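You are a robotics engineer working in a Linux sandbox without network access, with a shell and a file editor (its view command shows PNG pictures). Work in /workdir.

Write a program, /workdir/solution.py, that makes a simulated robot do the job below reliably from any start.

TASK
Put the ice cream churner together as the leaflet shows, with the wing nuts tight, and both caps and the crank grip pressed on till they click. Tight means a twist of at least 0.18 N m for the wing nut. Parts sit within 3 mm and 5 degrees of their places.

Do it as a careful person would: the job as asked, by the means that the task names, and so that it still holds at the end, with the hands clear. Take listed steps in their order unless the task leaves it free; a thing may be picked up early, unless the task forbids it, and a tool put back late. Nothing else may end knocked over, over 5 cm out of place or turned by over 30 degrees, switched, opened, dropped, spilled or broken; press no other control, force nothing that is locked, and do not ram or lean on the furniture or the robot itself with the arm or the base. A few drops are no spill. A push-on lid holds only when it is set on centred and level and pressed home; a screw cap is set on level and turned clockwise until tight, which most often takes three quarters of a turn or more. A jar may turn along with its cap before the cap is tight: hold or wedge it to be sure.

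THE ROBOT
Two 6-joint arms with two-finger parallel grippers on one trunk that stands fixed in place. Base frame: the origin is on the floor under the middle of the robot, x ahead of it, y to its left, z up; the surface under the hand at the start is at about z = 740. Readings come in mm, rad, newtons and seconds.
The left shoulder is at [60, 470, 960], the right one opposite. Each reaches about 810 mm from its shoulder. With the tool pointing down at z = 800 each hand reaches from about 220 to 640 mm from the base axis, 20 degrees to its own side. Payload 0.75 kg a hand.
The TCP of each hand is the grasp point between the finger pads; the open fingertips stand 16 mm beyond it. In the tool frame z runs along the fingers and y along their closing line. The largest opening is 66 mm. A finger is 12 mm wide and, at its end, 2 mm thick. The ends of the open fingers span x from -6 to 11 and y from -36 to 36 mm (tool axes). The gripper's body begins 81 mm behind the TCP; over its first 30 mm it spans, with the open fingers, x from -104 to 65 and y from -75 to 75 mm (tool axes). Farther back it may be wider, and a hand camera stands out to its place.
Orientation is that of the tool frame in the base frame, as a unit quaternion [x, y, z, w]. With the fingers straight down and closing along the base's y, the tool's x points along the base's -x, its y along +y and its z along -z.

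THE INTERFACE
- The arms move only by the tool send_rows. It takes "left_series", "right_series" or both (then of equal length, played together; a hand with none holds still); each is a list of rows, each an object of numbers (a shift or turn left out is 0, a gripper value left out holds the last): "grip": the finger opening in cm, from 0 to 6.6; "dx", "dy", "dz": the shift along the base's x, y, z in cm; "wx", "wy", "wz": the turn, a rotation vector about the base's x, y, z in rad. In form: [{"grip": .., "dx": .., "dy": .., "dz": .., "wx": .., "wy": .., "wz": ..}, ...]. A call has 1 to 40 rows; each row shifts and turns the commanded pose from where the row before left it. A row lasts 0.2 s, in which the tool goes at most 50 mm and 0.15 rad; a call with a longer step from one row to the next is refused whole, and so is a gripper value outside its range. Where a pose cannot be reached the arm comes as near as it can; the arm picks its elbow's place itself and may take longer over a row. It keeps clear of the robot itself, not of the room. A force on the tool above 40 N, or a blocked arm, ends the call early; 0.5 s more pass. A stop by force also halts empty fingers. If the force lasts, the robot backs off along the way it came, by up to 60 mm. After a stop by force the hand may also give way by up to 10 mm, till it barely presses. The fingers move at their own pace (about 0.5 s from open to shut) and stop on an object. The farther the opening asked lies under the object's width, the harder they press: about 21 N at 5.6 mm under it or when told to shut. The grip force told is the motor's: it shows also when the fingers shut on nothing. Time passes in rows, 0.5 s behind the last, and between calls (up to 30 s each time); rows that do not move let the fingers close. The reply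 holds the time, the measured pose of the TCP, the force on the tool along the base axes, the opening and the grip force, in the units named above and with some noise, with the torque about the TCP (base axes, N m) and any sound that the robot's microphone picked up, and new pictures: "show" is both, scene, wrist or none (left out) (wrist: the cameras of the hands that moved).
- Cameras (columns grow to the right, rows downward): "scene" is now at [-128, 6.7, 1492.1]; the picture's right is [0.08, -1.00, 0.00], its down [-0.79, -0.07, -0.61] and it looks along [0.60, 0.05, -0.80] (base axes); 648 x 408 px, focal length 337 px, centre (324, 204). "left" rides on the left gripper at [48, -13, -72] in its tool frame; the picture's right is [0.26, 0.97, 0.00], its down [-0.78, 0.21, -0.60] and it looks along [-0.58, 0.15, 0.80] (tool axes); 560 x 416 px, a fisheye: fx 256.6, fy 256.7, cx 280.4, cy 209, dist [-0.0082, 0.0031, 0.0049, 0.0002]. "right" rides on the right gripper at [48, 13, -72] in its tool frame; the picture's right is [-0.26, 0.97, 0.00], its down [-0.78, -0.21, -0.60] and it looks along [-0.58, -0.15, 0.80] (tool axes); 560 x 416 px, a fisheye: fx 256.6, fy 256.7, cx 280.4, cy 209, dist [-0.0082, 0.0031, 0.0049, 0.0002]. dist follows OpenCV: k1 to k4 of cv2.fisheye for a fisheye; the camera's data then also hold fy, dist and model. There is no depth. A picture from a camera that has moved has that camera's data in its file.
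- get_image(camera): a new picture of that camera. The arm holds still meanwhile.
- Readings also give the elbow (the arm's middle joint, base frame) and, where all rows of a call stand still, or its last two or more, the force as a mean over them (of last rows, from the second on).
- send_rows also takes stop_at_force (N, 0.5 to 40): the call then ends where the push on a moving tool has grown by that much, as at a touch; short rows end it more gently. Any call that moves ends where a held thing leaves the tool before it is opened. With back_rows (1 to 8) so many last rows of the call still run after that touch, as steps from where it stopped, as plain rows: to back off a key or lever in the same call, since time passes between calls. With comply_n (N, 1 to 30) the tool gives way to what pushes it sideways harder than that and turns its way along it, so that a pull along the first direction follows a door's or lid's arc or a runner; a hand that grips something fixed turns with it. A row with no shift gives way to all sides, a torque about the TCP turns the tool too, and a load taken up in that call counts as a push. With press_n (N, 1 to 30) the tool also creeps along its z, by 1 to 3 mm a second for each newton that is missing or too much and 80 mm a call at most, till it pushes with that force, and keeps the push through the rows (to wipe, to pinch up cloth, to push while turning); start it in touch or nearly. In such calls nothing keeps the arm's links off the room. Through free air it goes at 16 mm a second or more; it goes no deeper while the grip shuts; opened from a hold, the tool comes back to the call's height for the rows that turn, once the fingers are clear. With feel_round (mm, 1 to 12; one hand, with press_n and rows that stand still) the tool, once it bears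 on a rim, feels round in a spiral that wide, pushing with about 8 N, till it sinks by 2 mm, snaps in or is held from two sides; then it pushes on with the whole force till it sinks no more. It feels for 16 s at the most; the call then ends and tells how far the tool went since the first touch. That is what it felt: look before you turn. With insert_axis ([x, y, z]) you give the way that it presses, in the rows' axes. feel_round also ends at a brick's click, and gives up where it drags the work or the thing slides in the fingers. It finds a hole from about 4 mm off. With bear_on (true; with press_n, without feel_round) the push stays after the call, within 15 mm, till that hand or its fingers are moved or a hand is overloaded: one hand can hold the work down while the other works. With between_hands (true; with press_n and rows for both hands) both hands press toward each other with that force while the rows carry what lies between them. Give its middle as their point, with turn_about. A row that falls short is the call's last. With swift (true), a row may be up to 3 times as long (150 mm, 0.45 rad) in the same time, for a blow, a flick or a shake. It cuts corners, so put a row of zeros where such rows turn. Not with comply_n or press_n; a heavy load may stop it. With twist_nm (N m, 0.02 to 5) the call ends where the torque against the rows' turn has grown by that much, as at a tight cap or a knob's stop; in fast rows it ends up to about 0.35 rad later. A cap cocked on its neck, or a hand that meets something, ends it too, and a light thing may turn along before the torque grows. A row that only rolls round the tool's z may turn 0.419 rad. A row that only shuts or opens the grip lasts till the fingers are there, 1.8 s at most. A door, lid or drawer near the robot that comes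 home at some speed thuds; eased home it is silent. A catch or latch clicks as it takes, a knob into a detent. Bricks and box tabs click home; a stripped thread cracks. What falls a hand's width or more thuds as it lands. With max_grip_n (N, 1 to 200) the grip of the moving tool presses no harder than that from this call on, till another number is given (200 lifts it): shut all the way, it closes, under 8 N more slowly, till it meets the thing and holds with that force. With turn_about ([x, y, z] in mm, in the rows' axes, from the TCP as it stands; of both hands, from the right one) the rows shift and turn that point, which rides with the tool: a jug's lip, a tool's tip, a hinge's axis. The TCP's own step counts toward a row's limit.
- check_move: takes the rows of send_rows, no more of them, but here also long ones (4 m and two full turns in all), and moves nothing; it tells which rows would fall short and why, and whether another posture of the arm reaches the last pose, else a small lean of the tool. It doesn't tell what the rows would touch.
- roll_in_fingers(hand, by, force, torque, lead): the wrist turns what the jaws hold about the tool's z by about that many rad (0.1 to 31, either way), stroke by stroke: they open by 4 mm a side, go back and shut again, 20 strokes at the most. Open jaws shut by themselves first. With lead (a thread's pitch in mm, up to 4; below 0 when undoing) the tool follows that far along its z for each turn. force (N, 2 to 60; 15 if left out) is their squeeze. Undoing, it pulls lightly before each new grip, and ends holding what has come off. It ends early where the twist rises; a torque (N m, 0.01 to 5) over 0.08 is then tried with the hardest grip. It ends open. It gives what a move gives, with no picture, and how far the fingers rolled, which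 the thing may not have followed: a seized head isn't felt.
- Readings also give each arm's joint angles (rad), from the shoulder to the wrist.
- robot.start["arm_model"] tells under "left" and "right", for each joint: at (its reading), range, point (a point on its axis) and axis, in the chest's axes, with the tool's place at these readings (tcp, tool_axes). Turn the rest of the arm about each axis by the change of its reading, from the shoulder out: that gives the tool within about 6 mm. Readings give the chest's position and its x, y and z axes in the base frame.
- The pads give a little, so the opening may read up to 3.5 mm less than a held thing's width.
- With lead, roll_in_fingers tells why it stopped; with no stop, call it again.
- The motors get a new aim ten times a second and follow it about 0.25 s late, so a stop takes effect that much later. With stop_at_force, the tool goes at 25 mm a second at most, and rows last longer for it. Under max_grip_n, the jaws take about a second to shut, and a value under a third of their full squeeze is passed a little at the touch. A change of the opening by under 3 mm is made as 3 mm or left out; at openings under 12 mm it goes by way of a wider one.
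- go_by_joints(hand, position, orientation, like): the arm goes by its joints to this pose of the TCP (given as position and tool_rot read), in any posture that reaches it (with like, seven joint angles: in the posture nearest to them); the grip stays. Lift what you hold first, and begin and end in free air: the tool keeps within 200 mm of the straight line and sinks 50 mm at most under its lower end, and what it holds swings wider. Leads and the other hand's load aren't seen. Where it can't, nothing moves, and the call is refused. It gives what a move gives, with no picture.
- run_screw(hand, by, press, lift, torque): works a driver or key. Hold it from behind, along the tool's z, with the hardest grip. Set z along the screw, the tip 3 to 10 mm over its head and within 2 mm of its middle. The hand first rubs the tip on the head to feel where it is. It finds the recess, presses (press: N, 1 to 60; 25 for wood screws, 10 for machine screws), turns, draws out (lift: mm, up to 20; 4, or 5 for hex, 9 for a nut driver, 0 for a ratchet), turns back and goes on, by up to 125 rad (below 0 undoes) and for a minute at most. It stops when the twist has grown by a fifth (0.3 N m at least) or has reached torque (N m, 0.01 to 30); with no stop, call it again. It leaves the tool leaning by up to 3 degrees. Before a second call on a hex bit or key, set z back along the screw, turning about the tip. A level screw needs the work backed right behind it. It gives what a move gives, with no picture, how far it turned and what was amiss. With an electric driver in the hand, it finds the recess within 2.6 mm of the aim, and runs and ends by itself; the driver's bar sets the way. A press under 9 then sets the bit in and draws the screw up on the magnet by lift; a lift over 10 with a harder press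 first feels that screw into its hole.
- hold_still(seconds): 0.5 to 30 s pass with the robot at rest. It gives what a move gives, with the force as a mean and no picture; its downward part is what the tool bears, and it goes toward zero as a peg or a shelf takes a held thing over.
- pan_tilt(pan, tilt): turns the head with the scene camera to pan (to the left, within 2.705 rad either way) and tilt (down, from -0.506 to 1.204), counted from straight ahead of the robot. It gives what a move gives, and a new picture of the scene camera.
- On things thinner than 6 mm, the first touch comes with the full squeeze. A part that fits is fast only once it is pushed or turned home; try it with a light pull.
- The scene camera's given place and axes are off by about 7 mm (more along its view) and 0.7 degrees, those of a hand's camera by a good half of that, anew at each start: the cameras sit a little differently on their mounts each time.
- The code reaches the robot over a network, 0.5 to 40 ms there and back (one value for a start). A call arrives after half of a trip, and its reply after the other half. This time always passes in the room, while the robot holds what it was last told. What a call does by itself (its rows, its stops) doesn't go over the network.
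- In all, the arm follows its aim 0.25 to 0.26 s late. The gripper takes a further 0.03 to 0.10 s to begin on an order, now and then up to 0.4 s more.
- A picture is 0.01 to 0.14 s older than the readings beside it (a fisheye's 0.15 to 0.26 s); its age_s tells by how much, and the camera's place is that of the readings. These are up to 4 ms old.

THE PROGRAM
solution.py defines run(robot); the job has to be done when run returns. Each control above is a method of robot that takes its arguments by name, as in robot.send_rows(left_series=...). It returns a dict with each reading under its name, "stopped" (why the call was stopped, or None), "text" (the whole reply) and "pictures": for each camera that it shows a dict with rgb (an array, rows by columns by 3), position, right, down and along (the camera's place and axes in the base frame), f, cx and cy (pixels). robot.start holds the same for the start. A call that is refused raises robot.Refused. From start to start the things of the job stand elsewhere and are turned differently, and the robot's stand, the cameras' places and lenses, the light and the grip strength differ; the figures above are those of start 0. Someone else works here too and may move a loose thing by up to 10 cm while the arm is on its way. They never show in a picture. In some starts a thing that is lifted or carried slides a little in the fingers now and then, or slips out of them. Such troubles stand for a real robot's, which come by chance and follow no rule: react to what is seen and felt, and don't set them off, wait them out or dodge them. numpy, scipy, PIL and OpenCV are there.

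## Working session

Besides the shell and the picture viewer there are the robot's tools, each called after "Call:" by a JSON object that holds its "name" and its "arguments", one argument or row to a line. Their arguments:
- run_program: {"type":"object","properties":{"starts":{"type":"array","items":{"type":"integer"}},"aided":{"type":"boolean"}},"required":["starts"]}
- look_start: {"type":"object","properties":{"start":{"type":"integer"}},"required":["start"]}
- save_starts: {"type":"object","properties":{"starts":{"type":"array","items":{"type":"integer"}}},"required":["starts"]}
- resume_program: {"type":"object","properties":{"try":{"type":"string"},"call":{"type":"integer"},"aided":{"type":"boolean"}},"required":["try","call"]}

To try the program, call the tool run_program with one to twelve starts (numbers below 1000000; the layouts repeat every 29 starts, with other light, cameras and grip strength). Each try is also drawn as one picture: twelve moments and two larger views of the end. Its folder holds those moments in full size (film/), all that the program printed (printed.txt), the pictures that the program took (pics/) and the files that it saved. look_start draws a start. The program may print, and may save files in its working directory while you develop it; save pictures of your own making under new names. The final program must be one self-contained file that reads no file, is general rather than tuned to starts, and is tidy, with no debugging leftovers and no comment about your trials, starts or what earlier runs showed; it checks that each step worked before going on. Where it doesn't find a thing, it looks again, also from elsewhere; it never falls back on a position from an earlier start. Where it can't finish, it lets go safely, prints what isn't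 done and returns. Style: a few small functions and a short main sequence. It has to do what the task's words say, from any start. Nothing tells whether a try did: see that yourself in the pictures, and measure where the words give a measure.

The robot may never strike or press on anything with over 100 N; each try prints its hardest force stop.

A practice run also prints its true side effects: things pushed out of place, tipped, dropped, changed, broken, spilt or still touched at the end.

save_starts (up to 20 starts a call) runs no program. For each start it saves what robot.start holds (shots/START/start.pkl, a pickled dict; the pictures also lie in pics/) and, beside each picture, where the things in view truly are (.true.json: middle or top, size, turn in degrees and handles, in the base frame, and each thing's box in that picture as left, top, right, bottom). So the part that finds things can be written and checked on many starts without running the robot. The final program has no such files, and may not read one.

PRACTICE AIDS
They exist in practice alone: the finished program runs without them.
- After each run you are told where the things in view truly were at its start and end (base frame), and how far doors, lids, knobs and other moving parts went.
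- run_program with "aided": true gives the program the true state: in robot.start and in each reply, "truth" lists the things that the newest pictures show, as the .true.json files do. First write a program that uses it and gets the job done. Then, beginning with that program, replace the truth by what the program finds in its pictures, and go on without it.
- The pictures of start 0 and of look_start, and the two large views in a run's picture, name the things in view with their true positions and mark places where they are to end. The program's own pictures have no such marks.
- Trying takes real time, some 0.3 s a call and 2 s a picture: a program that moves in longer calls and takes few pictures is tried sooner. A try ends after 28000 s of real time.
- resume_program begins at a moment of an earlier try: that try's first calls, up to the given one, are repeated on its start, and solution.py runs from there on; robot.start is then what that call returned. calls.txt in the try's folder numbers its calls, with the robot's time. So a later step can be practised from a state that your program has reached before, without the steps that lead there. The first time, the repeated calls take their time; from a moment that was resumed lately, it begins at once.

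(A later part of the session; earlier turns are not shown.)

Call:
{"name": "run_program", "arguments": {
  "starts": [52,53,54,55,57,58]
}}

```text
start 52: the program ran to its end; ended at 2674 s after 1124 calls; force stops 0; side effects: none; picture: runs/059_start52/film.png
truly, at the start (base frame, mm): churn tub middle [489.0, 90.0, 823.0], turned 84.0 degrees; cold pack middle [640.0, 189.0, 789.0], turned 37.0 degrees; cold pack middle [459.0, 411.0, 789.0], turned -152.0 degrees; cold pack middle [560.0, 440.0, 789.0], turned 80.0 degrees; cold pack middle [639.0, 309.0, 789.0], turned -38.0 degrees; churn can middle [315.0, 49.0, 797.0], turned 173.0 degrees; churn dasher middle [405.0, 285.0, 826.0], turned 169.0 degrees; churn lid middle [308.0, 455.0, 753.0], turned 67.0 degrees; churn bridge middle [563.0, -317.0, 759.0], turned 0.0 degrees; small gear middle [454.0, -117.0, 750.0], turned 113.0 degrees; large gear middle [304.0, -362.0, 754.0], turned -43.0 degrees; wing nut middle [343.0, -93.0, 746.0], turned 173.0 degrees; wing nut middle [391.0, -158.0, 746.0], turned -68.0 degrees; white shaft cap middle [653.0, -110.0, 748.0], turned 84.0 degrees; black axle cap middle [396.0, -60.0, 748.0], turned 59.0 degrees; wooden crank grip middle [380.0, -247.0, 749.0], turned -40.0 degrees
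truly, at the end (base frame, mm): churn tub middle [302.0, -50.0, 823.0], turned 146.0 degrees; cold pack middle [251.0, -60.0, 801.0], turned -170.0 degrees; cold pack middle [294.0, 0.0, 801.0], turned 100.0 degrees; cold pack middle [354.0, -44.0, 801.0], turned 7.0 degrees; cold pack middle [308.0, -103.0, 801.0], turned -83.0 degrees; churn can middle [302.0, -51.0, 809.0], turned 50.0 degrees; churn dasher middle [303.0, -52.0, 842.0], turned 53.0 degrees; churn lid middle [303.0, -51.0, 876.0], turned -144.0 degrees; churn bridge middle [288.0, -73.0, 908.0], turned -34.0 degrees; small gear middle [303.0, -52.0, 907.0], turned 145.0 degrees; large gear middle [272.0, -97.0, 912.0], turned -34.0 degrees; wing nut middle [377.0, -100.0, 907.0], turned 150.0 degrees; wing nut middle [227.0, 0.0, 907.0], turned -172.0 degrees; white shaft cap middle [303.0, -52.0, 927.0], turned 171.0 degrees; black axle cap middle [272.0, -97.0, 926.0], turned -62.0 degrees; wooden crank grip middle [296.0, -113.0, 928.0], turned -64.0 degrees
67  0.04  0.03 -0.1 ] 1
  see 1052 large gear 0.66 [ 0.08 -0.3   0.81  0.03  0.1   0.06]
  hold 1055 0.78 [ 0.02  0.03 -0.01  0.08 -0.06 -0.51] 17.4
  over 24 [-0.11 -0.19 23.29  0.17  0.22 -0.48]
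  sink 11.0 [-0.2  -0.08 11.06 -0.03  0.26 -0.35] [-1.6, 0.6, -1.0]
  HEARD 1058  snap
  press (14,) [-0.63  0.27 -0.86 -0.13  0.03  0.19] True
  churner 0.49 [-0.21  0.35  0.15  0.01  0.01 -0.12] 1
  see 1062 grip 0.73 [-0.35  0.71 -0.18 -0.01  0.07  0.  ]
STATE 1062 real 3066 s cpu 247 s rss 408
carry 1062 black cap right 0.25 [ 496.07 -473.93  747.85]
  see 1066 black cap 0.73 [-0.24 -0.32  0.59 -0.03  0.03 -0.  ]
  shut 16.6 17.6 [ 0.7  -0.58  1.07] 32.8
  hold 1074 0.62 [ 1.2  -0.11 -0.12 -0.05  0.04 -0.49] 16.6
  hold 1076 0.51 [ 0.02 -0.11  0.03 -0.06 -0.04 -0.  ] 16.6
  hold 1078 0.55 [ 0.02 -0.02 -0.02 -0.08 -0.07 -0.08] 16.6
  hold 1080 0.66 [-0.01 -0.    0.02 -0.03 -0.01  0.04] 16.6
  churner 0.48 [ 1.07 -1.57 -0.36  0.02 -0.01 -0.16] 2
  see 1080 bridge 0.66 [-0.47 -0.07  0.1  -0.38  0.33  0.26]
  hold 1084 0.69 [-0.01 -0.02 -0.06  0.    0.01  0.13] 16.6
  over 12 [-0.59 -0.53 11.67 -0.12  0.09  0.21]
  sink 1.0 [ 0.13  0.2   2.09  0.01 -0.02 -0.16] [0.2, 1.1, 1.1]
  press (14,) [ 0.    0.09  2.01  0.11 -0.01 -0.18] False
  HEARD 1088  snap
  press (20,) [ 0.12  0.21  0.97  0.11 -0.01 -0.19] True
  churner 0.51 [-0.02  0.45 -0.09  0.    0.01  0.05] 1
  see 1092 black cap 0.66 [ 0.33 -0.36  0.06 -0.01 -0.01  0.  ]
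STATE 1092 real 3155 s cpu 251 s rss 408
carry 1092 white cap right 1.53 [ 649.44 -110.58  748.  ]
  see 1095 white cap 0.85 [ 0.72  0.32  0.46  0.02 -0.03 -0.  ]
  shut 14.0 15 [ 0.73 -0.53  1.08] 33.2
  hold 1103 0.78 [ 0.34  0.28 -0.33  0.03 -0.04  0.22] 14.0
  hold 1105 0.78 [ 0.   -0.17  0.04  0.03  0.03  0.  ] 14.0
  hold 1107 0.58 [-0.1   0.11 -0.04  0.09  0.05 -0.25] 14.0
  hold 1109 0.66 [-0.09  0.31 -0.09  0.05  0.04 -0.37] 14.0
  churner 0.46 [-1.    1.07  0.3   0.05 -0.01 -0.21] 2
  see 1109 bridge 0.72 [ 0.11 -0.27  1.07  0.53 -0.3   0.21]
  hold 1113 0.7 [-0.22  0.23 -0.11  0.06  0.05  0.59] 14.0
  over 13 [-0.05  0.53 12.82  0.26 -0.15  0.61]
  sink 1.0 [-0.1   0.42  2.41  0.08  0.2  -0.18] [-2.4, -3.4, -0.7]
  press (14,) [ 0.22 -0.61  2.28 -0.18 -0.02  0.09] False
  HEARD 1117  snap
  press (20,) [ 0.3  -0.49  1.35 -0.24 -0.32  0.28] True
  churner 0.49 [0.22 0.01 0.21 0.04 0.01 0.04] 1
  see 1121 white cap 0.69 [ 0.5  -0.72  1.18  0.05  0.03 -0.  ]
STATE 1121 real 3243 s cpu 254 s rss 408
The churner is put together. @ 1124

start 53: the program ran to its end; ended at 2372 s after 1082 calls; force stops 0; side effects: none; picture: runs/059_start53/film.png
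truly, at the start (base frame, mm): churn tub middle [582.0, 50.0, 823.0], turned -163.0 degrees; cold pack middle [555.0, 360.0, 789.0], turned 11.0 degrees; cold pack middle [637.0, 290.0, 789.0], turned 35.0 degrees; cold pack middle [317.0, 206.0, 789.0], turned -167.0 degrees; cold pack middle [441.0, 646.0, 789.0], turned 15.0 degrees; churn can middle [547.0, 477.0, 797.0], turned 59.0 degrees; churn dasher middle [413.0, 285.0, 826.0], turned 20.0 degrees; churn lid middle [396.0, 487.0, 753.0], turned 53.0 degrees; churn bridge middle [572.0, -298.0, 770.0], turned 59.0 degrees; small gear middle [334.0, -124.0, 750.0], turned -1.0 degrees; large gear middle [368.0, -225.0, 754.0], turned 60.0 degrees; wing nut middle [268.0, -353.0, 746.0], turned 20.0 degrees; wing nut middle [425.0, -8.0, 746.0], turned 119.0 degrees; white shaft cap middle [302.0, -29.0, 748.0], turned -83.0 degrees; black axle cap middle [572.0, -349.0, 748.0], turned -80.0 degrees; wooden crank grip middle [282.0, 115.0, 749.0], turned 17.0 degrees
truly, at the end (base frame, mm): churn tub middle [310.0, -45.0, 823.0], turned 166.0 degrees; cold pack middle [338.0, -87.0, 801.0], turned -57.0 degrees; cold pack middle [265.0, -71.0, 801.0], turned -149.0 degrees; cold pack middle [283.0, 0.0, 801.0], turned 121.0 degrees; churn can middle [310.0, -45.0, 809.0], turned -20.0 degrees; churn dasher middle [310.0, -45.0, 842.0], turned -105.0 degrees; churn lid middle [310.0, -45.0, 875.0], turned 150.0 degrees; churn bridge middle [316.0, -19.0, 908.0], turned 166.0 degrees; small gear middle [310.0, -45.0, 907.0], turned 77.0 degrees; large gear middle [323.0, 9.0, 912.0], turned 168.0 degrees; wing nut middle [222.0, -23.0, 907.0], turned 12.0 degrees; wing nut middle [397.0, -66.0, 907.0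], turned 164.0 degrees; white shaft cap middle [310.0, -45.0, 927.0], turned 49.0 degrees; black axle cap middle [323.0, 9.0, 926.0], turned -101.0 degrees; wooden crank grip middle [295.0, 15.0, 928.0], turned 66.0 degrees
15 -0.02  0.42 -0.05 -0.07  0.12] 17.4
  churner 0.51 [-0.87 -0.05  0.02 -0.01  0.04 -0.07] 1
  see 1011 large gear 0.66 [ 0.5   0.1  -0.07 -0.01 -0.01 -0.18]
  hold 1016 0.79 [ 0.01 -0.   -0.12  0.03 -0.02 -0.19] 17.4
  over 24 [-0.57 -0.45 23.65  0.24  0.09 -0.45]
  sink 11.0 [-0.23 -1.85 13.11 -0.17 -0.01 -0.28] [3.7, -2.2, 0.1]
  HEARD 1019  snap
  press (14,) [ 0.08  1.31 -0.04  0.4  -0.2  -0.48] True
  churner 0.49 [-0.01 -0.01  0.03 -0.    0.02  0.47] 2
  see 1023 grip 0.73 [ 0.27 -0.28 -0.31 -0.04  0.08  0.  ]
STATE 1023 real 2808 s cpu 180 s rss 440
carry 1023 black cap right 0.5 [ 577.24 -347.95  748.  ]
  see 1027 black cap 0.7 [ 0.82  0.25  0.35  0.   -0.04  0.  ]
  shut 17.1 17.6 [-0.55  0.95  0.71] 28.9
  hold 1035 0.76 [-0.73  1.22 -0.1   0.   -0.02  0.82] 17.1
  hold 1037 0.72 [ 0.07  0.02 -0.06 -0.01  0.01 -0.11] 17.1
  hold 1039 0.76 [ 0.07 -0.01 -0.07 -0.01 -0.03 -0.07] 17.1
  churner 0.52 [ 1.04 -0.5   0.12  0.01  0.01  0.5 ] 1
  see 1039 bridge 0.73 [-0.46  0.18 -0.35  0.93 -0.18 -0.71]
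  hold 1044 0.74 [-0.04 -0.01  0.01  0.01  0.   -0.17] 17.1
  over 12 [-0.61  0.02 12.45 -0.06  0.02 -0.07]
  sink 1.0 [-0.3   1.24  6.67  0.3  -0.08 -0.06] [-1.9, -3.9, -0.1]
  push [ 0.09 -0.36  1.58 -0.31  0.2  -0.09]
  press (14,) [ 0.05 -0.33  1.61 -0.09  0.08 -0.23] False
  HEARD 1049  snap
  press (20,) [ 0.07  0.03  0.32 -0.01  0.13 -0.22] True
  churner 0.52 [ 0.22 -0.12  0.03 -0.    0.01  0.22] 1
  see 1053 black cap 0.58 [ 0.06  0.03  0.13 -0.01 -0.01  0.  ]
STATE 1053 real 2902 s cpu 182 s rss 440
carry 1053 white cap right 0.29 [ 433.76 -312.91  748.34]
  see 1057 white cap 0.72 [ 0.09  0.35 -0.17  0.    0.   -0.  ]
  shut 13.9 15 [0.79 0.18 0.56] 28.6
  hold 1065 0.63 [ 0.44  0.3   0.37 -0.06 -0.02  0.08] 13.9
  hold 1067 0.65 [-0.03 -0.11  0.07 -0.07  0.03  0.16] 13.9
  hold 1069 0.6 [-0.04 -0.03  0.03 -0.07  0.03 -0.07] 13.9
  hold 1071 0.64 [ 0.06 -0.01 -0.08 -0.06  0.02  0.02] 13.9
  churner 0.48 [-0.4   1.15  0.01  0.01  0.01 -0.21] 2
  see 1071 bridge 0.65 [-0.07 -0.22  0.56 -1.5   0.44  0.04]
  hold 1073 0.69 [ 0.03  0.03 -0.07 -0.03  0.02  0.1 ] 13.9
  over 13 [ 0.03 -0.56 10.59  0.02  0.14  0.05]
  sink 1.0 [ 0.6  -1.14  2.44 -0.03  0.02 -0.28] [-2.4, -4.6, -0.5]
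  HEARD 1076  snap
  press (14,) [ 0.39 -1.23  1.22 -0.2   0.13 -0.14] True
  churner 0.51 [ 0.14  0.09 -0.13 -0.    0.01  0.03] 1
  see 1080 white cap 0.59 [ 1.03 -0.51  0.79  0.01 -0.01 -0.01]
STATE 1080 real 2977 s cpu 185 s rss 440
The churner is put together. @ 1082

start 54: the program ran to its end; ended at 2350 s after 998 calls; force stops 0; side effects: none; picture: runs/059_start54/film.png
truly, at the start (base frame, mm): churn tub middle [532.0, 4.0, 823.0], turned 123.0 degrees; cold pack middle [426.0, 357.0, 789.0], turned -166.0 degrees; cold pack middle [633.0, 343.0, 789.0], turned -170.0 degrees; cold pack middle [303.0, 351.0, 789.0], turned 58.0 degrees; cold pack middle [633.0, 217.0, 789.0], turned -55.0 degrees; churn can middle [516.0, 205.0, 797.0], turned 78.0 degrees; churn dasher middle [349.0, -50.0, 826.0], turned 0.0 degrees; churn lid middle [340.0, 141.0, 753.0], turned -17.0 degrees; churn bridge middle [660.0, -310.0, 759.0], turned 93.0 degrees; small gear middle [440.0, -334.0, 750.0], turned -42.0 degrees; large gear middle [336.0, -438.0, 754.0], turned -72.0 degrees; wing nut middle [298.0, 26.0, 746.0], turned 165.0 degrees; wing nut middle [245.0, 6.0, 746.0], turned 78.0 degrees; white shaft cap middle [353.0, 26.0, 748.0], turned 176.0 degrees; black axle cap middle [333.0, -298.0, 748.0], turned 75.0 degrees; wooden crank grip middle [508.0, -489.0, 749.0], turned 35.0 degrees
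truly, at the end (base frame, mm): churn tub middle [312.0, -44.0, 823.0], turned 149.0 degrees; cold pack middle [299.0, 7.0, 801.0], turned 104.0 degrees; cold pack middle [262.0, -55.0, 801.0], turned -166.0 degrees; cold pack middle [363.0, -31.0, 801.0], turned 15.0 degrees; cold pack middle [325.0, -94.0, 801.0], turned -75.0 degrees; churn can middle [312.0, -44.0, 809.0], turned 35.0 degrees; churn lid middle [312.0, -45.0, 873.0], turned -144.0 degrees; churn bridge middle [326.0, -22.0, 908.0], turned 149.0 degrees; small gear middle [313.0, -45.0, 907.0], turned -127.0 degrees; large gear middle [341.0, 3.0, 912.0], turned 151.0 degrees; wing nut middle [389.0, -90.0, 907.0], turned 160.0 degrees; wing nut middle [235.0, 2.0, 907.0], turned 57.0 degrees; white shaft cap middle [313.0, -45.0, 927.0], turned 137.0 degrees; black axle cap middle [341.0, 3.0, 926.0], turned -38.0 degrees; wooden crank grip middle [316.0, 17.0, 928.0], turned -80.0 degrees
0.11  0.16] [0.4, 0.9, -1.7]
  HEARD 921  snap
  press (14,) [-0.35 -0.15 -0.19 -0.21 -0.09  0.05] True
  churner 0.59 [ 2.79 -1.19  0.24  0.02  0.    2.84] 1
  see 925 grip 0.74 [ 0.15  0.83  0.09 -0.01  0.04 -0.  ]
STATE 925 real 2828 s cpu 223 s rss 421
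carry 925 black cap right 0.42 [ 333.47 -301.01  748.  ]
  see 928 black cap 0.64 [ 0.61  1.42  0.26  0.   -0.02  0.  ]
  shut 17.0 17.6 [0.06 0.76 0.29] 26.8
  hold 935 0.66 [-0.44  0.38 -0.03  0.01 -0.02  0.16] 17.0
  hold 937 0.72 [-0.03 -0.11 -0.07 -0.03 -0.01  0.45] 17.0
  hold 939 0.68 [ 0.03  0.01 -0.05  0.01 -0.01  0.28] 17.0
  churner 0.37 [-1.57 -1.7  -0.15 -0.02 -0.   -1.74] 2
  see 939 bridge 0.68 [-0.42 -0.45 -0.21 -0.12  0.11 -0.77]
  hold 943 0.65 [ 0.32 -0.65 -2.38  0.7  -0.33 -2.81] 17.0
  over 12 [ 0.08 -1.47  9.27  0.73 -0.32 -2.93]
  hold 945 0.69 [-0.   -0.01  0.   -0.01  0.   -0.28] 17.0
  over 12 [-0.25 -0.46 11.22 -0.07  0.05 -0.35]
  sink 1.0 [ 0.71  0.61  1.93  0.12 -0.1  -0.16] [1.7, 3.9, 1.8]
  press (14,) [ 0.36 -0.25  0.62 -0.12  0.01 -0.14] False
  press (20,) [ 0.47 -0.24  0.52 -0.06 -0.11 -0.15] False
  churner 0.39 [ 0.64 -0.45  0.15 -0.01  0.01  0.67] 2
  see 953 black cap 0.69 [ 0.07 -0.05 -0.3  -0.   -0.01  0.  ]
STATE 953 real 2923 s cpu 226 s rss 421
  churner 0.35 [-1.31  1.7   0.07 -0.02  0.01 -1.01] 2
  see 959 black cap 0.63 [-0.25  2.37  1.6  -0.3   0.67 -0.02]
  press (20,) [-1.44 -1.31 -0.69 -0.09  0.26  0.09] False
  HEARD 966  snap
  press (28,) [-1.34 -0.62 -1.7   0.01  0.21  0.09] True
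STATE 968 real 2975 s cpu 227 s rss 421
carry 968 white cap left 0.49 [316.32 231.86 748.58]
  see 971 white cap 0.72 [ 0.42 -0.23  0.28 -0.02  0.03  0.  ]
  shut 13.9 15 [ 0.2  -0.68  0.47] 26.9
  hold 979 0.74 [ 0.45 -0.44 -0.35 -0.08  0.11 -0.54] 13.9
  hold 981 0.75 [-0.14  0.18  0.17  0.08  0.05 -0.7 ] 13.9
  hold 983 0.72 [ 0.07  0.03 -0.03  0.06  0.04 -0.09] 13.9
  hold 985 0.69 [-0.05  0.01  0.04  0.03 -0.02  0.63] 13.9
  churner 0.34 [ 3.45 -1.22 -0.35  0.01  0.01  2.03] 2
  see 985 bridge 0.66 [-1.38  1.22  0.56  0.53 -0.34 -1.88]
  hold 989 0.68 [-0.02  0.04  0.02  0.01 -0.01 -0.39] 13.9
  over 13 [-0.16 -0.62 12.56 -0.1  -0.12 -0.61]
  sink 1.0 [-0.02 -1.15  2.53  0.02  0.11 -0.06] [-1.6, 2.7, 1.5]
  HEARD 992  snap
  press (14,) [-0.74 -0.3   1.62  0.24  0.22 -0.08] True
  churner 0.38 [-0.15 -0.12  0.02 -0.    0.   -0.33] 2
  see 996 white cap 0.74 [-0.26  0.01  1.5  -0.04 -0.04 -0.  ]
STATE 996 real 3060 s cpu 231 s rss 421
The churner is put together. @ 998

start 55: the program ran to its end; ended at 2020 s after 675 calls; force stops 0; side effects: none; picture: runs/059_start55/film.png
truly, at the start (base frame, mm): churn tub middle [504.0, -17.0, 823.0], turned 25.0 degrees; cold pack middle [680.0, 408.0, 789.0], turned 166.0 degrees; cold pack middle [543.0, 498.0, 789.0], turned 155.0 degrees; cold pack middle [534.0, 235.0, 789.0], turned -165.0 degrees; cold pack middle [318.0, 227.0, 789.0], turned -118.0 degrees; churn can middle [380.0, 513.0, 797.0], turned 138.0 degrees; churn dasher middle [583.0, 357.0, 826.0], turned -68.0 degrees; churn lid middle [382.0, 361.0, 753.0], turned 170.0 degrees; churn bridge middle [609.0, -321.0, 759.0], turned -102.0 degrees; small gear middle [274.0, -152.0, 750.0], turned 167.0 degrees; large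 gear middle [406.0, -252.0, 754.0], turned -67.0 degrees; wing nut middle [367.0, -422.0, 746.0], turned 44.0 degrees; wing nut middle [428.0, 146.0, 746.0], turned 174.0 degrees; white shaft cap middle [281.0, -83.0, 748.0], turned -55.0 degrees; black axle cap middle [382.0, -342.0, 748.0], turned -10.0 degrees; wooden crank grip middle [279.0, -260.0, 749.0], turned -30.0 degrees
truly, at the end (base frame, mm): churn tub middle [316.0, -34.0, 823.0], turned -27.0 degrees; cold pack middle [342.0, 90.0, 756.0], turned -6.0 degrees; cold pack middle [300.0, 14.0, 801.0], turned 108.0 degrees; cold pack middle [364.0, -19.0, 801.0], turned 18.0 degrees; cold pack middle [266.0, -50.0, 801.0], turned -163.0 degrees; churn can middle [380.0, 513.0, 797.0], turned 138.0 degrees; churn dasher middle [583.0, 357.0, 826.0], turned -68.0 degrees; churn lid middle [382.0, 361.0, 753.0], turned 170.0 degrees; churn bridge middle [609.0, -321.0, 759.0], turned -102.0 degrees; small gear middle [263.0, -202.0, 750.0], turned 167.0 degrees; large gear middle [406.0, -252.0, 754.0], turned -67.0 degrees; wing nut middle [367.0, -422.0, 746.0], turned 44.0 degrees; wing nut middle [452.0, 263.0, 746.0], turned 149.0 degrees; white shaft cap middle [478.0, -531.0, 748.0], turned 38.0 degrees; black axle cap middle [382.0, -342.0, 748.0], turned -10.0 degrees; wooden crank grip middle [279.0, -260.0, 749.0], turned -30.0 degrees
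, ('black cap', 0.62), ('nut', 0.57), ('pack', 0.5), ('small gear', 0.65), ('nut', 0.54)]
STATE 527 real 1590 s cpu 216 s rss 391
carry 527 pack left inf [339.91  89.45 756.04]
raising inf (np.int64(0), np.int64(0)) left
shove inf (np.int64(0), np.int64(0)) left
Trying again: there is no way to take the pack. @ 527
  churner 0.51 [-0.11  0.19  0.39 -0.01  0.01  0.02] 1
stock [('large gear', 0.69), ('lid', 0.55), ('bridge', 0.75), ('can', 0.56), ('dasher', 0.55), ('rest', 0.71), ('grip', 0.68), ('white cap', 0.66), ('black cap', 0.63), ('nut', 0.57), ('pack', 0.47), ('small gear', 0.64), ('nut', 0.49)]
STATE 564 real 1697 s cpu 229 s rss 391
carry 564 pack left inf [339.55  88.8  756.04]
raising inf (np.int64(0), np.int64(0)) left
shove inf (np.int64(0), np.int64(0)) left
Trying again: there is no way to take the pack. @ 564
  churner 0.52 [ 0.2   0.27  0.32  0.02 -0.    0.02] 1
stock [('large gear', 0.68), ('lid', 0.55), ('bridge', 0.64), ('can', 0.49), ('dasher', 0.53), ('rest', 0.65), ('grip', 0.64), ('white cap', 0.6), ('black cap', 0.66), ('nut', 0.69), ('pack', 0.54), ('small gear', 0.62), ('nut', 0.58)]
STATE 601 real 1809 s cpu 243 s rss 391
carry 601 pack left inf [340.36  89.14 756.07]
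raising inf (np.int64(0), np.int64(0)) left
shove inf (np.int64(0), np.int64(0)) left
Trying again: there is no way to take the pack. @ 601
  churner 0.53 [ 0.08 -0.51  0.33 -0.01  0.01 -0.09] 1
stock [('large gear', 0.66), ('lid', 0.55), ('bridge', 0.65), ('can', 0.55), ('dasher', 0.55), ('rest', 0.71), ('grip', 0.64), ('white cap', 0.62), ('black cap', 0.65), ('nut', 0.62), ('pack', 0.45), ('small gear', 0.61), ('nut', 0.56)]
  found pack 0.49 [340.62  89.07 755.77] 1.57
STATE 638 real 1941 s cpu 270 s rss 391
carry 638 pack left inf [340.62  89.07 755.77]
raising inf (np.int64(0), np.int64(0)) left
shove inf (np.int64(0), np.int64(0)) left
Trying again: there is no way to take the pack. @ 638
  churner 0.55 [-0.2   0.05 -0.05  0.01  0.03  0.1 ] 1
stock [('large gear', 0.7), ('lid', 0.58), ('bridge', 0.73), ('can', 0.53), ('dasher', 0.52), ('rest', 0.7), ('grip', 0.66), ('white cap', 0.66), ('black cap', 0.6), ('nut', 0.55), ('small gear', 0.61), ('nut', 0.44), ('pack', 0.58)]
  found nut 0.44 [449.47 263.24 746.44] 1.67
STATE 675 real 2070 s cpu 298 s rss 391
carry 675 pack left inf [339.56  89.04 755.76]
raising inf (np.int64(0), np.int64(0)) left
shove inf (np.int64(0), np.int64(0)) left
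Trying again: there is no way to take the pack. @ 675
GAVE UP (dev limit)

start 57: the program ran to its end; ended at 2371 s after 1023 calls; force stops 0; side effects: none; picture: runs/059_start57/film.png
truly, at the start (base frame, mm): churn tub middle [484.0, -51.0, 823.0], turned -15.0 degrees; cold pack middle [474.0, 345.0, 789.0], turned -167.0 degrees; cold pack middle [532.0, 212.0, 789.0], turned 156.0 degrees; cold pack middle [625.0, 377.0, 789.0], turned -101.0 degrees; cold pack middle [277.0, 381.0, 789.0], turned -35.0 degrees; churn can middle [384.0, 373.0, 797.0], turned -79.0 degrees; churn dasher middle [399.0, 202.0, 826.0], turned 50.0 degrees; churn lid middle [269.0, 121.0, 753.0], turned 74.0 degrees; churn bridge middle [524.0, -304.0, 772.0], turned -179.0 degrees; small gear middle [344.0, -408.0, 750.0], turned 151.0 degrees; large gear middle [250.0, -417.0, 754.0], turned 97.0 degrees; wing nut middle [300.0, 19.0, 746.0], turned 173.0 degrees; wing nut middle [313.0, -303.0, 746.0], turned -88.0 degrees; white shaft cap middle [233.0, -227.0, 748.0], turned -2.0 degrees; black axle cap middle [233.0, -273.0, 748.0], turned -106.0 degrees; wooden crank grip middle [221.0, -107.0, 749.0], turned 8.0 degrees
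truly, at the end (base frame, mm): churn tub middle [287.0, 29.0, 823.0], turned 24.0 degrees; cold pack middle [237.0, 48.0, 801.0], turned 159.0 degrees; cold pack middle [306.0, 77.0, 801.0], turned 67.0 degrees; cold pack middle [334.0, 8.0, 801.0], turned -23.0 degrees; cold pack middle [269.0, -20.0, 801.0], turned -111.0 degrees; churn can middle [286.0, 29.0, 809.0], turned -1.0 degrees; churn dasher middle [286.0, 28.0, 842.0], turned 24.0 degrees; churn lid middle [286.0, 28.0, 875.0], turned -120.0 degrees; churn bridge middle [297.0, 5.0, 908.0], turned 24.0 degrees; small gear middle [286.0, 28.0, 907.0], turned 28.0 degrees; large gear middle [308.0, -23.0, 912.0], turned 22.0 degrees; wing nut middle [204.0, -7.0, 907.0], turned -127.0 degrees; wing nut middle [369.0, 65.0, 907.0], turned 69.0 degrees; white shaft cap middle [286.0, 28.0, 927.0], turned -151.0 degrees; black axle cap middle [309.0, -22.0, 926.0], turned 88.0 degrees; wooden crank grip middle [335.0, -12.0, 928.0], turned 4.0 degrees
9 -0.41 -0.15  0.    0.03  0.02] 1
  see 946 large gear 0.7 [ 0.12  0.11 -0.27  0.04  0.04 -0.02]
  hold 950 0.69 [ 0.01  0.06  0.02  0.07 -0.04  0.45] 17.6
  over 24 [ 0.32  0.23 21.32 -0.02  0.06  0.5 ]
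  sink 11.0 [ 0.62  0.14 12.45  0.18 -0.03 -0.32] [-0.4, -1.8, 0.0]
  HEARD 953  snap
  press (14,) [ 1.03 -0.91 -0.53 -0.49  0.16 -0.22] True
  churner 0.44 [ 1.   -0.1   0.14  0.01  0.01 -1.81] 2
  see 957 grip 0.52 [ 0.45 -0.07 -0.27 -0.02 -0.01 -0.  ]
STATE 957 real 2793 s cpu 173 s rss 392
carry 957 black cap right 0.47 [ 229.28 -271.53  748.  ]
  see 960 black cap 0.69 [ 0.98  0.99  0.4  -0.03 -0.03  0.  ]
  shut 17.0 17.6 [ 0.92 -0.34  0.63] 25.0
  hold 969 0.79 [-0.01 -0.26  0.02  0.01  0.02  0.07] 17.0
  hold 972 0.66 [-0.    0.01  0.05  0.   -0.01  0.03] 17.0
  hold 974 0.68 [-0.04 -0.01 -0.03  0.   -0.01  0.29] 17.0
  hold 976 0.66 [ 0.05 -0.03 -0.08 -0.   -0.05  0.1 ] 17.0
  churner 0.43 [-0.9  -0.41 -0.17  0.02  0.02  0.02] 2
  see 976 bridge 0.73 [-1.1   0.15 -0.42  0.19  0.1   1.76]
  hold 982 0.65 [-0.02  0.   -0.07  0.   -0.05  0.11] 17.0
  over 12 [-0.23  0.01 11.9  -0.1  -0.03  0.1 ]
  sink 1.0 [ 0.4  -0.27  2.86 -0.08  0.01 -0.03] [-0.6, -1.0, -1.2]
  press (14,) [ 0.36 -0.71  2.14 -0.1   0.36 -0.19] False
  HEARD 986  snap
  press (20,) [ 0.81 -0.39  0.45 -0.08  0.26 -0.22] True
  churner 0.54 [ 0.24  0.1   0.01  0.01  0.   -0.16] 1
  see 990 black cap 0.68 [ 0.37 -0.37  0.09 -0.   -0.01  0.  ]
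STATE 990 real 2904 s cpu 177 s rss 392
carry 990 white cap right 0.49 [ 229.99 -225.24  748.  ]
  see 994 white cap 0.65 [ 0.54  1.13  0.35  0.   -0.01  0.  ]
  shut 14.1 15 [ 0.47 -0.2   1.08] 25.0
  hold 1001 0.67 [-0.34 -1.01 -0.1   0.01 -0.02  0.51] 14.1
  hold 1004 0.63 [-0.    0.03 -0.13  0.03 -0.05  0.3 ] 14.1
  hold 1006 0.67 [-0.03 -0.03  0.03  0.04 -0.08 -0.39] 14.1
  hold 1008 0.6 [-0.    0.01 -0.03 -0.   -0.   -0.27] 14.1
  churner 0.5 [ 0.05 -0.17 -0.09  0.05 -0.01  0.  ] 1
  see 1008 bridge 0.71 [-0.09 -0.37 -0.04 -0.83 -0.38  0.13]
  hold 1012 0.58 [-0.01  0.   -0.02  0.02 -0.03 -0.25] 14.1
  over 13 [ 0.45 -0.56 11.88 -0.25  0.02 -0.35]
  sink 1.0 [-0.3  -0.41  3.76 -0.02  0.11 -0.06] [-0.6, -1.6, -0.2]
  press (14,) [ 0.3   0.37  3.45  0.17  0.08 -0.05] False
  HEARD 1016  snap
  press (20,) [-0.11 -1.06  2.32 -0.16  0.34 -0.1 ] True
  churner 0.46 [-0.07  0.09  0.04  0.02  0.   -0.02] 2
  see 1020 white cap 0.64 [ 0.04 -0.44  0.96 -0.    0.01  0.  ]
STATE 1020 real 3007 s cpu 180 s rss 392
The churner is put together. @ 1023

start 58: the program ran to its end; ended at 2015 s after 688 calls; force stops 0; side effects: none; picture: runs/059_start58/film.png
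truly, at the start (base frame, mm): churn tub middle [432.0, 101.0, 823.0], turned -90.0 degrees; cold pack middle [655.0, 193.0, 789.0], turned 162.0 degrees; cold pack middle [770.0, 472.0, 789.0], turned -169.0 degrees; cold pack middle [491.0, 572.0, 789.0], turned -153.0 degrees; cold pack middle [588.0, 169.0, 789.0], turned 170.0 degrees; churn can middle [502.0, 346.0, 797.0], turned -82.0 degrees; churn dasher middle [350.0, 462.0, 826.0], turned 91.0 degrees; churn lid middle [366.0, 297.0, 753.0], turned 64.0 degrees; churn bridge middle [554.0, -147.0, 759.0], turned 25.0 degrees; small gear middle [396.0, -352.0, 750.0], turned -146.0 degrees; large gear middle [589.0, 26.0, 754.0], turned -114.0 degrees; wing nut middle [320.0, -70.0, 746.0], turned 26.0 degrees; wing nut middle [382.0, -83.0, 746.0], turned 90.0 degrees; white shaft cap middle [269.0, -311.0, 748.0], turned 175.0 degrees; black axle cap middle [537.0, -74.0, 748.0], turned -143.0 degrees; wooden crank grip middle [429.0, -286.0, 749.0], turned 154.0 degrees
truly, at the end (base frame, mm): churn tub middle [321.0, -33.0, 823.0], turned -31.0 degrees; cold pack middle [271.0, -47.0, 801.0], turned -167.0 degrees; cold pack middle [513.0, 137.0, 756.0], turned -177.0 degrees; cold pack middle [308.0, 16.0, 801.0], turned 104.0 degrees; cold pack middle [371.0, -23.0, 801.0], turned 12.0 degrees; churn can middle [502.0, 346.0, 797.0], turned -82.0 degrees; churn dasher middle [350.0, 462.0, 826.0], turned 91.0 degrees; churn lid middle [366.0, 297.0, 753.0], turned 64.0 degrees; churn bridge middle [554.0, -147.0, 759.0], turned 25.0 degrees; small gear middle [396.0, -352.0, 750.0], turned -146.0 degrees; large gear middle [507.0, 563.0, 754.0], turned -115.0 degrees; wing nut middle [481.0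, -470.0, 746.0], turned 101.0 degrees; wing nut middle [328.0, -168.0, 746.0], turned 70.0 degrees; white shaft cap middle [269.0, -311.0, 748.0], turned 175.0 degrees; black axle cap middle [537.0, -74.0, 748.0], turned -143.0 degrees; wooden crank grip middle [429.0, -286.0, 749.0], turned 154.0 degrees
d nut 0.46 [ 476.3  -475.78  746.24] 1.69
STATE 540 real 1585 s cpu 263 s rss 426
carry 540 pack left inf [515.49 129.46 754.84]
raising inf (np.int64(0), np.int64(0)) left
shove inf (np.int64(0), np.int64(0)) left
Trying again: there is no way to take the pack. @ 540
  churner 0.52 [ 0.01 -0.33  0.19  0.    0.01  0.03] 1
stock [('large gear', 0.53), ('lid', 0.57), ('bridge', 0.72), ('can', 0.48), ('small gear', 0.6), ('rest', 0.75), ('grip', 0.57), ('white cap', 0.62), ('black cap', 0.63), ('nut', 0.63), ('pack', 0.5), ('dasher', 0.52), ('nut', 0.46)]
  found nut 0.47 [ 476.5  -476.08  745.63] 1.75
STATE 577 real 1721 s cpu 293 s rss 426
carry 577 pack left inf [515.44 131.18 754.76]
raising inf (np.int64(0), np.int64(0)) left
shove inf (np.int64(0), np.int64(0)) left
Trying again: there is no way to take the pack. @ 577
  churner 0.49 [-0.43  0.36  0.19  0.01 -0.01  0.12] 1
stock [('large gear', 0.51), ('lid', 0.54), ('bridge', 0.69), ('can', 0.46), ('small gear', 0.64), ('rest', 0.67), ('grip', 0.69), ('white cap', 0.57), ('black cap', 0.63), ('nut', 0.7), ('pack', 0.5), ('dasher', 0.41), ('nut', 0.52)]
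  found dasher 0.4 [356.04 457.79 826.  ] 0.0
STATE 614 real 1856 s cpu 317 s rss 426
carry 614 pack left inf [515.05 131.22 754.68]
raising inf (np.int64(0), np.int64(0)) left
shove inf (np.int64(0), np.int64(0)) left
Trying again: there is no way to take the pack. @ 614
  churner 0.51 [ 0.43 -0.27  0.29  0.   -0.01 -0.06] 1
stock [('large gear', 0.48), ('lid', 0.55), ('bridge', 0.72), ('can', 0.48), ('small gear', 0.57), ('rest', 0.71), ('grip', 0.56), ('white cap', 0.6), ('black cap', 0.61), ('nut', 0.63), ('pack', 0.49), ('nut', 0.44), ('dasher', 0.5)]
  found nut 0.44 [ 476.63 -475.06  746.22] 1.69
STATE 651 real 1987 s cpu 342 s rss 426
carry 651 pack left inf [515.22 130.9  754.59]
raising inf (np.int64(0), np.int64(0)) left
shove inf (np.int64(0), np.int64(0)) left
Trying again: there is no way to take the pack. @ 651
  churner 0.53 [-0.41 -0.13 -0.16  0.02  0.02 -0.  ] 1
stock [('large gear', 0.51), ('lid', 0.55), ('bridge', 0.7), ('can', 0.48), ('small gear', 0.57), ('rest', 0.75), ('grip', 0.58), ('white cap', 0.62), ('black cap', 0.65), ('nut', 0.64), ('pack', 0.49), ('dasher', 0.51), ('nut', 0.47)]
STATE 688 real 2104 s cpu 353 s rss 426
carry 688 pack left inf [515.45 132.23 754.47]
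raising inf (np.int64(0), np.int64(0)) left
shove inf (np.int64(0), np.int64(0)) left
Trying again: there is no way to take the pack. @ 688
GAVE UP (dev limit)
```

```bash
cd /workdir; for s in 55 58; do echo "=== $s"; grep -n "Trying\|^carry\|^raising\|^shove\|^drag\|^site" runs/059_start$s/printed.txt | head -50; done; for s in 52 53 54 57; do echo "=== $s"; grep -n "Trying" runs/059_start$s/printed.txt; done
```

```text
=== 55
3:site [310. -30.] 2.68 ['white cap']
4:carry 39 white cap right 28.38 [280.97 -84.12 748.  ]
11:site [310. -30.] 2.68 []
12:drag 10 1 0.31
18:site [316.41 -35.92] 2.68 []
19:carry 73 pack left 0.26 [538.74 497.7  789.5 ]
43:carry 109 pack left 0.49 [532.11 235.05 789.5 ]
65:carry 144 pack left 0.79 [315.78 226.47 789.5 ]
87:carry 174 pack left 10.2 [675.17 408.57 789.5 ]
94:carry 196 pack right 1.92 [321.4  158.26 788.81]
97:Trying again: stopped in row 5 (right hand): the held thing left the tool; the commanded pose is now the measured one. @ 207
103:carry 249 pack left inf [340.09  89.36 755.94]
104:raising inf (np.int64(0), np.int64(0)) left
105:shove inf (np.int64(0), np.int64(0)) left
106:carry 249 nut left 31.44 [425.42 145.83 746.16]
113:carry 268 pack left inf [340.09  89.36 755.94]
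114:raising inf (np.int64(0), np.int64(0)) left
115:shove inf (np.int64(0), np.int64(0)) left
116:Trying again: there is no way to take the pack. @ 268
121:carry 305 pack left inf [339.87  89.05 755.99]
122:raising inf (np.int64(0), np.int64(0)) left
123:shove inf (np.int64(0), np.int64(0)) left
124:Trying again: there is no way to take the pack. @ 305
128:carry 342 pack left inf [340.13  89.17 755.99]
129:raising inf (np.int64(0), np.int64(0)) left
130:shove inf (np.int64(0), np.int64(0)) left
131:Trying again: there is no way to take the pack. @ 342
135:carry 379 pack left inf [340.3   88.95 756.  ]
136:raising inf (np.int64(0), np.int64(0)) left
137:shove inf (np.int64(0), np.int64(0)) left
138:Trying again: there is no way to take the pack. @ 379
142:carry 416 pack left inf [340.05  89.22 756.  ]
143:raising inf (np.int64(0), np.int64(0)) left
144:shove inf (np.int64(0), np.int64(0)) left
145:Trying again: there is no way to take the pack. @ 416
149:carry 453 pack left inf [339.8   89.36 756.  ]
150:raising inf (np.int64(0), np.int64(0)) left
151:shove inf (np.int64(0), np.int64(0)) left
152:Trying again: there is no way to take the pack. @ 453
156:carry 490 pack left inf [340.2   89.08 756.03]
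157:raising inf (np.int64(0), np.int64(0)) left
158:shove inf (np.int64(0), np.int64(0)) left
159:Trying again: there is no way to take the pack. @ 490
163:carry 527 pack left inf [339.91  89.45 756.04]
164:raising inf (np.int64(0), np.int64(0)) left
165:shove inf (np.int64(0), np.int64(0)) left
166:Trying again: there is no way to take the pack. @ 527
170:carry 564 pack left inf [339.55  88.8  756.04]
171:raising inf (np.int64(0), np.int64(0)) left
172:shove inf (np.int64(0), np.int64(0)) left
=== 58
3:site [310. -30.] 2.61 ['nut', 'nut']
4:carry 39 nut right 31.43 [320.39 -73.84 746.16]
11:site [310. -30.] 2.61 ['nut']
12:carry 62 nut right 31.49 [381.86 -87.07 746.16]
15:Trying again: the nut is not where it was. @ 66
22:site [330. -40.] 2.6 []
23:drag 10 0 0.29
29:site [310. -30.] 2.61 []
30:drag 10 1 0.11
36:site [322.32 -36.98] 2.58 []
37:carry 132 pack left 0.27 [499.33 566.93 789.5 ]
59:carry 164 pack left 5.04 [591.34 163.3  789.5 ]
82:carry 203 pack left 10.41 [657.84 186.21 789.5 ]
89:carry 224 pack left 0.72 [350.37 125.25 789.56]
113:carry 261 pack left 16.04 [777.52 463.56 789.5 ]
120:carry 283 pack right 1.12 [430.05  88.8  789.59]
124:Trying again: stopped in row 15 (right hand): the held thing left the tool; the commanded pose is now the measured one. @ 300
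129:carry 341 pack left inf [548.46 132.51 756.32]
130:raising 2.74 (np.int64(0), np.int64(70)) left
133:Trying again: the fingers missed the pack's stub. @ 353
135:carry 356 pack left inf [549.39 132.72 756.28]
136:raising 2.75 (np.int64(0), np.int64(70)) left
139:Trying again: the fingers missed the pack's stub. @ 368
141:carry 371 pack left inf [542.9  129.63 756.26]
142:raising 2.75 (np.int64(0), np.int64(70)) left
148:Trying again: the pack did not stand up. @ 388
154:carry 425 pack left inf [525.6  131.01 756.32]
155:raising 2.81 (np.int64(0), np.int64(70)) left
158:Trying again: the fingers missed the pack's stub. @ 435
160:carry 438 pack left inf [527.49 130.98 754.87]
161:raising 2.88 (np.int64(0), np.int64(70)) left
163:Trying again: the pack lies otherwise than thought. @ 441
165:carry 441 pack left inf [517.08 131.2  754.85]
166:raising inf (np.int64(0), np.int64(0)) left
167:shove inf (np.int64(0), np.int64(0)) left
168:carry 441 large gear left 30.15 [591.1  19.7 754. ]
175:carry 466 pack left inf [517.08 131.2  754.85]
176:raising inf (np.int64(0), np.int64(0)) left
177:shove inf (np.int64(0), np.int64(0)) left
178:Trying again: there is no way to take the pack. @ 466
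183:carry 503 pack left inf [515.19 131.52 754.85]
184:raising inf (np.int64(0), np.int64(0)) left
185:shove inf (np.int64(0), np.int64(0)) left
186:Trying again: there is no way to take the pack. @ 503
191:carry 540 pack left inf [515.49 129.46 754.84]
192:raising inf (np.int64(0), np.int64(0)) left
193:shove inf (np.int64(0), np.int64(0)) left
194:Trying again: there is no way to take the pack. @ 540
199:carry 577 pack left inf [515.44 131.18 754.76]
200:raising inf (np.int64(0), np.int64(0)) left
=== 52
8:Trying again: stopped in row 7 (left hand): the held thing left the tool; the commanded pose is now the measured one. @ 50
25:Trying again: the nut is not where it was. @ 116
131:Trying again: the pack is not seen in the fingers. @ 336
154:Trying again: the pack lies otherwise than thought. @ 413
=== 53
69:Trying again: the pack does not go in. @ 172
98:Trying again: the pack does not go in. @ 217
129:Trying again: the pack does not go in. @ 266
395:Trying again: the nut sits askew in the fingers. @ 745
=== 54
32:Trying again: stopped in row 26 (right hand): the held thing left the tool; the commanded pose is now the measured one. @ 116
442:Trying again: the grip lies otherwise than thought. @ 896
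=== 57
316:Trying again: the fingers missed the nut. @ 623
321:Trying again: the nut is not where it was. @ 629
```

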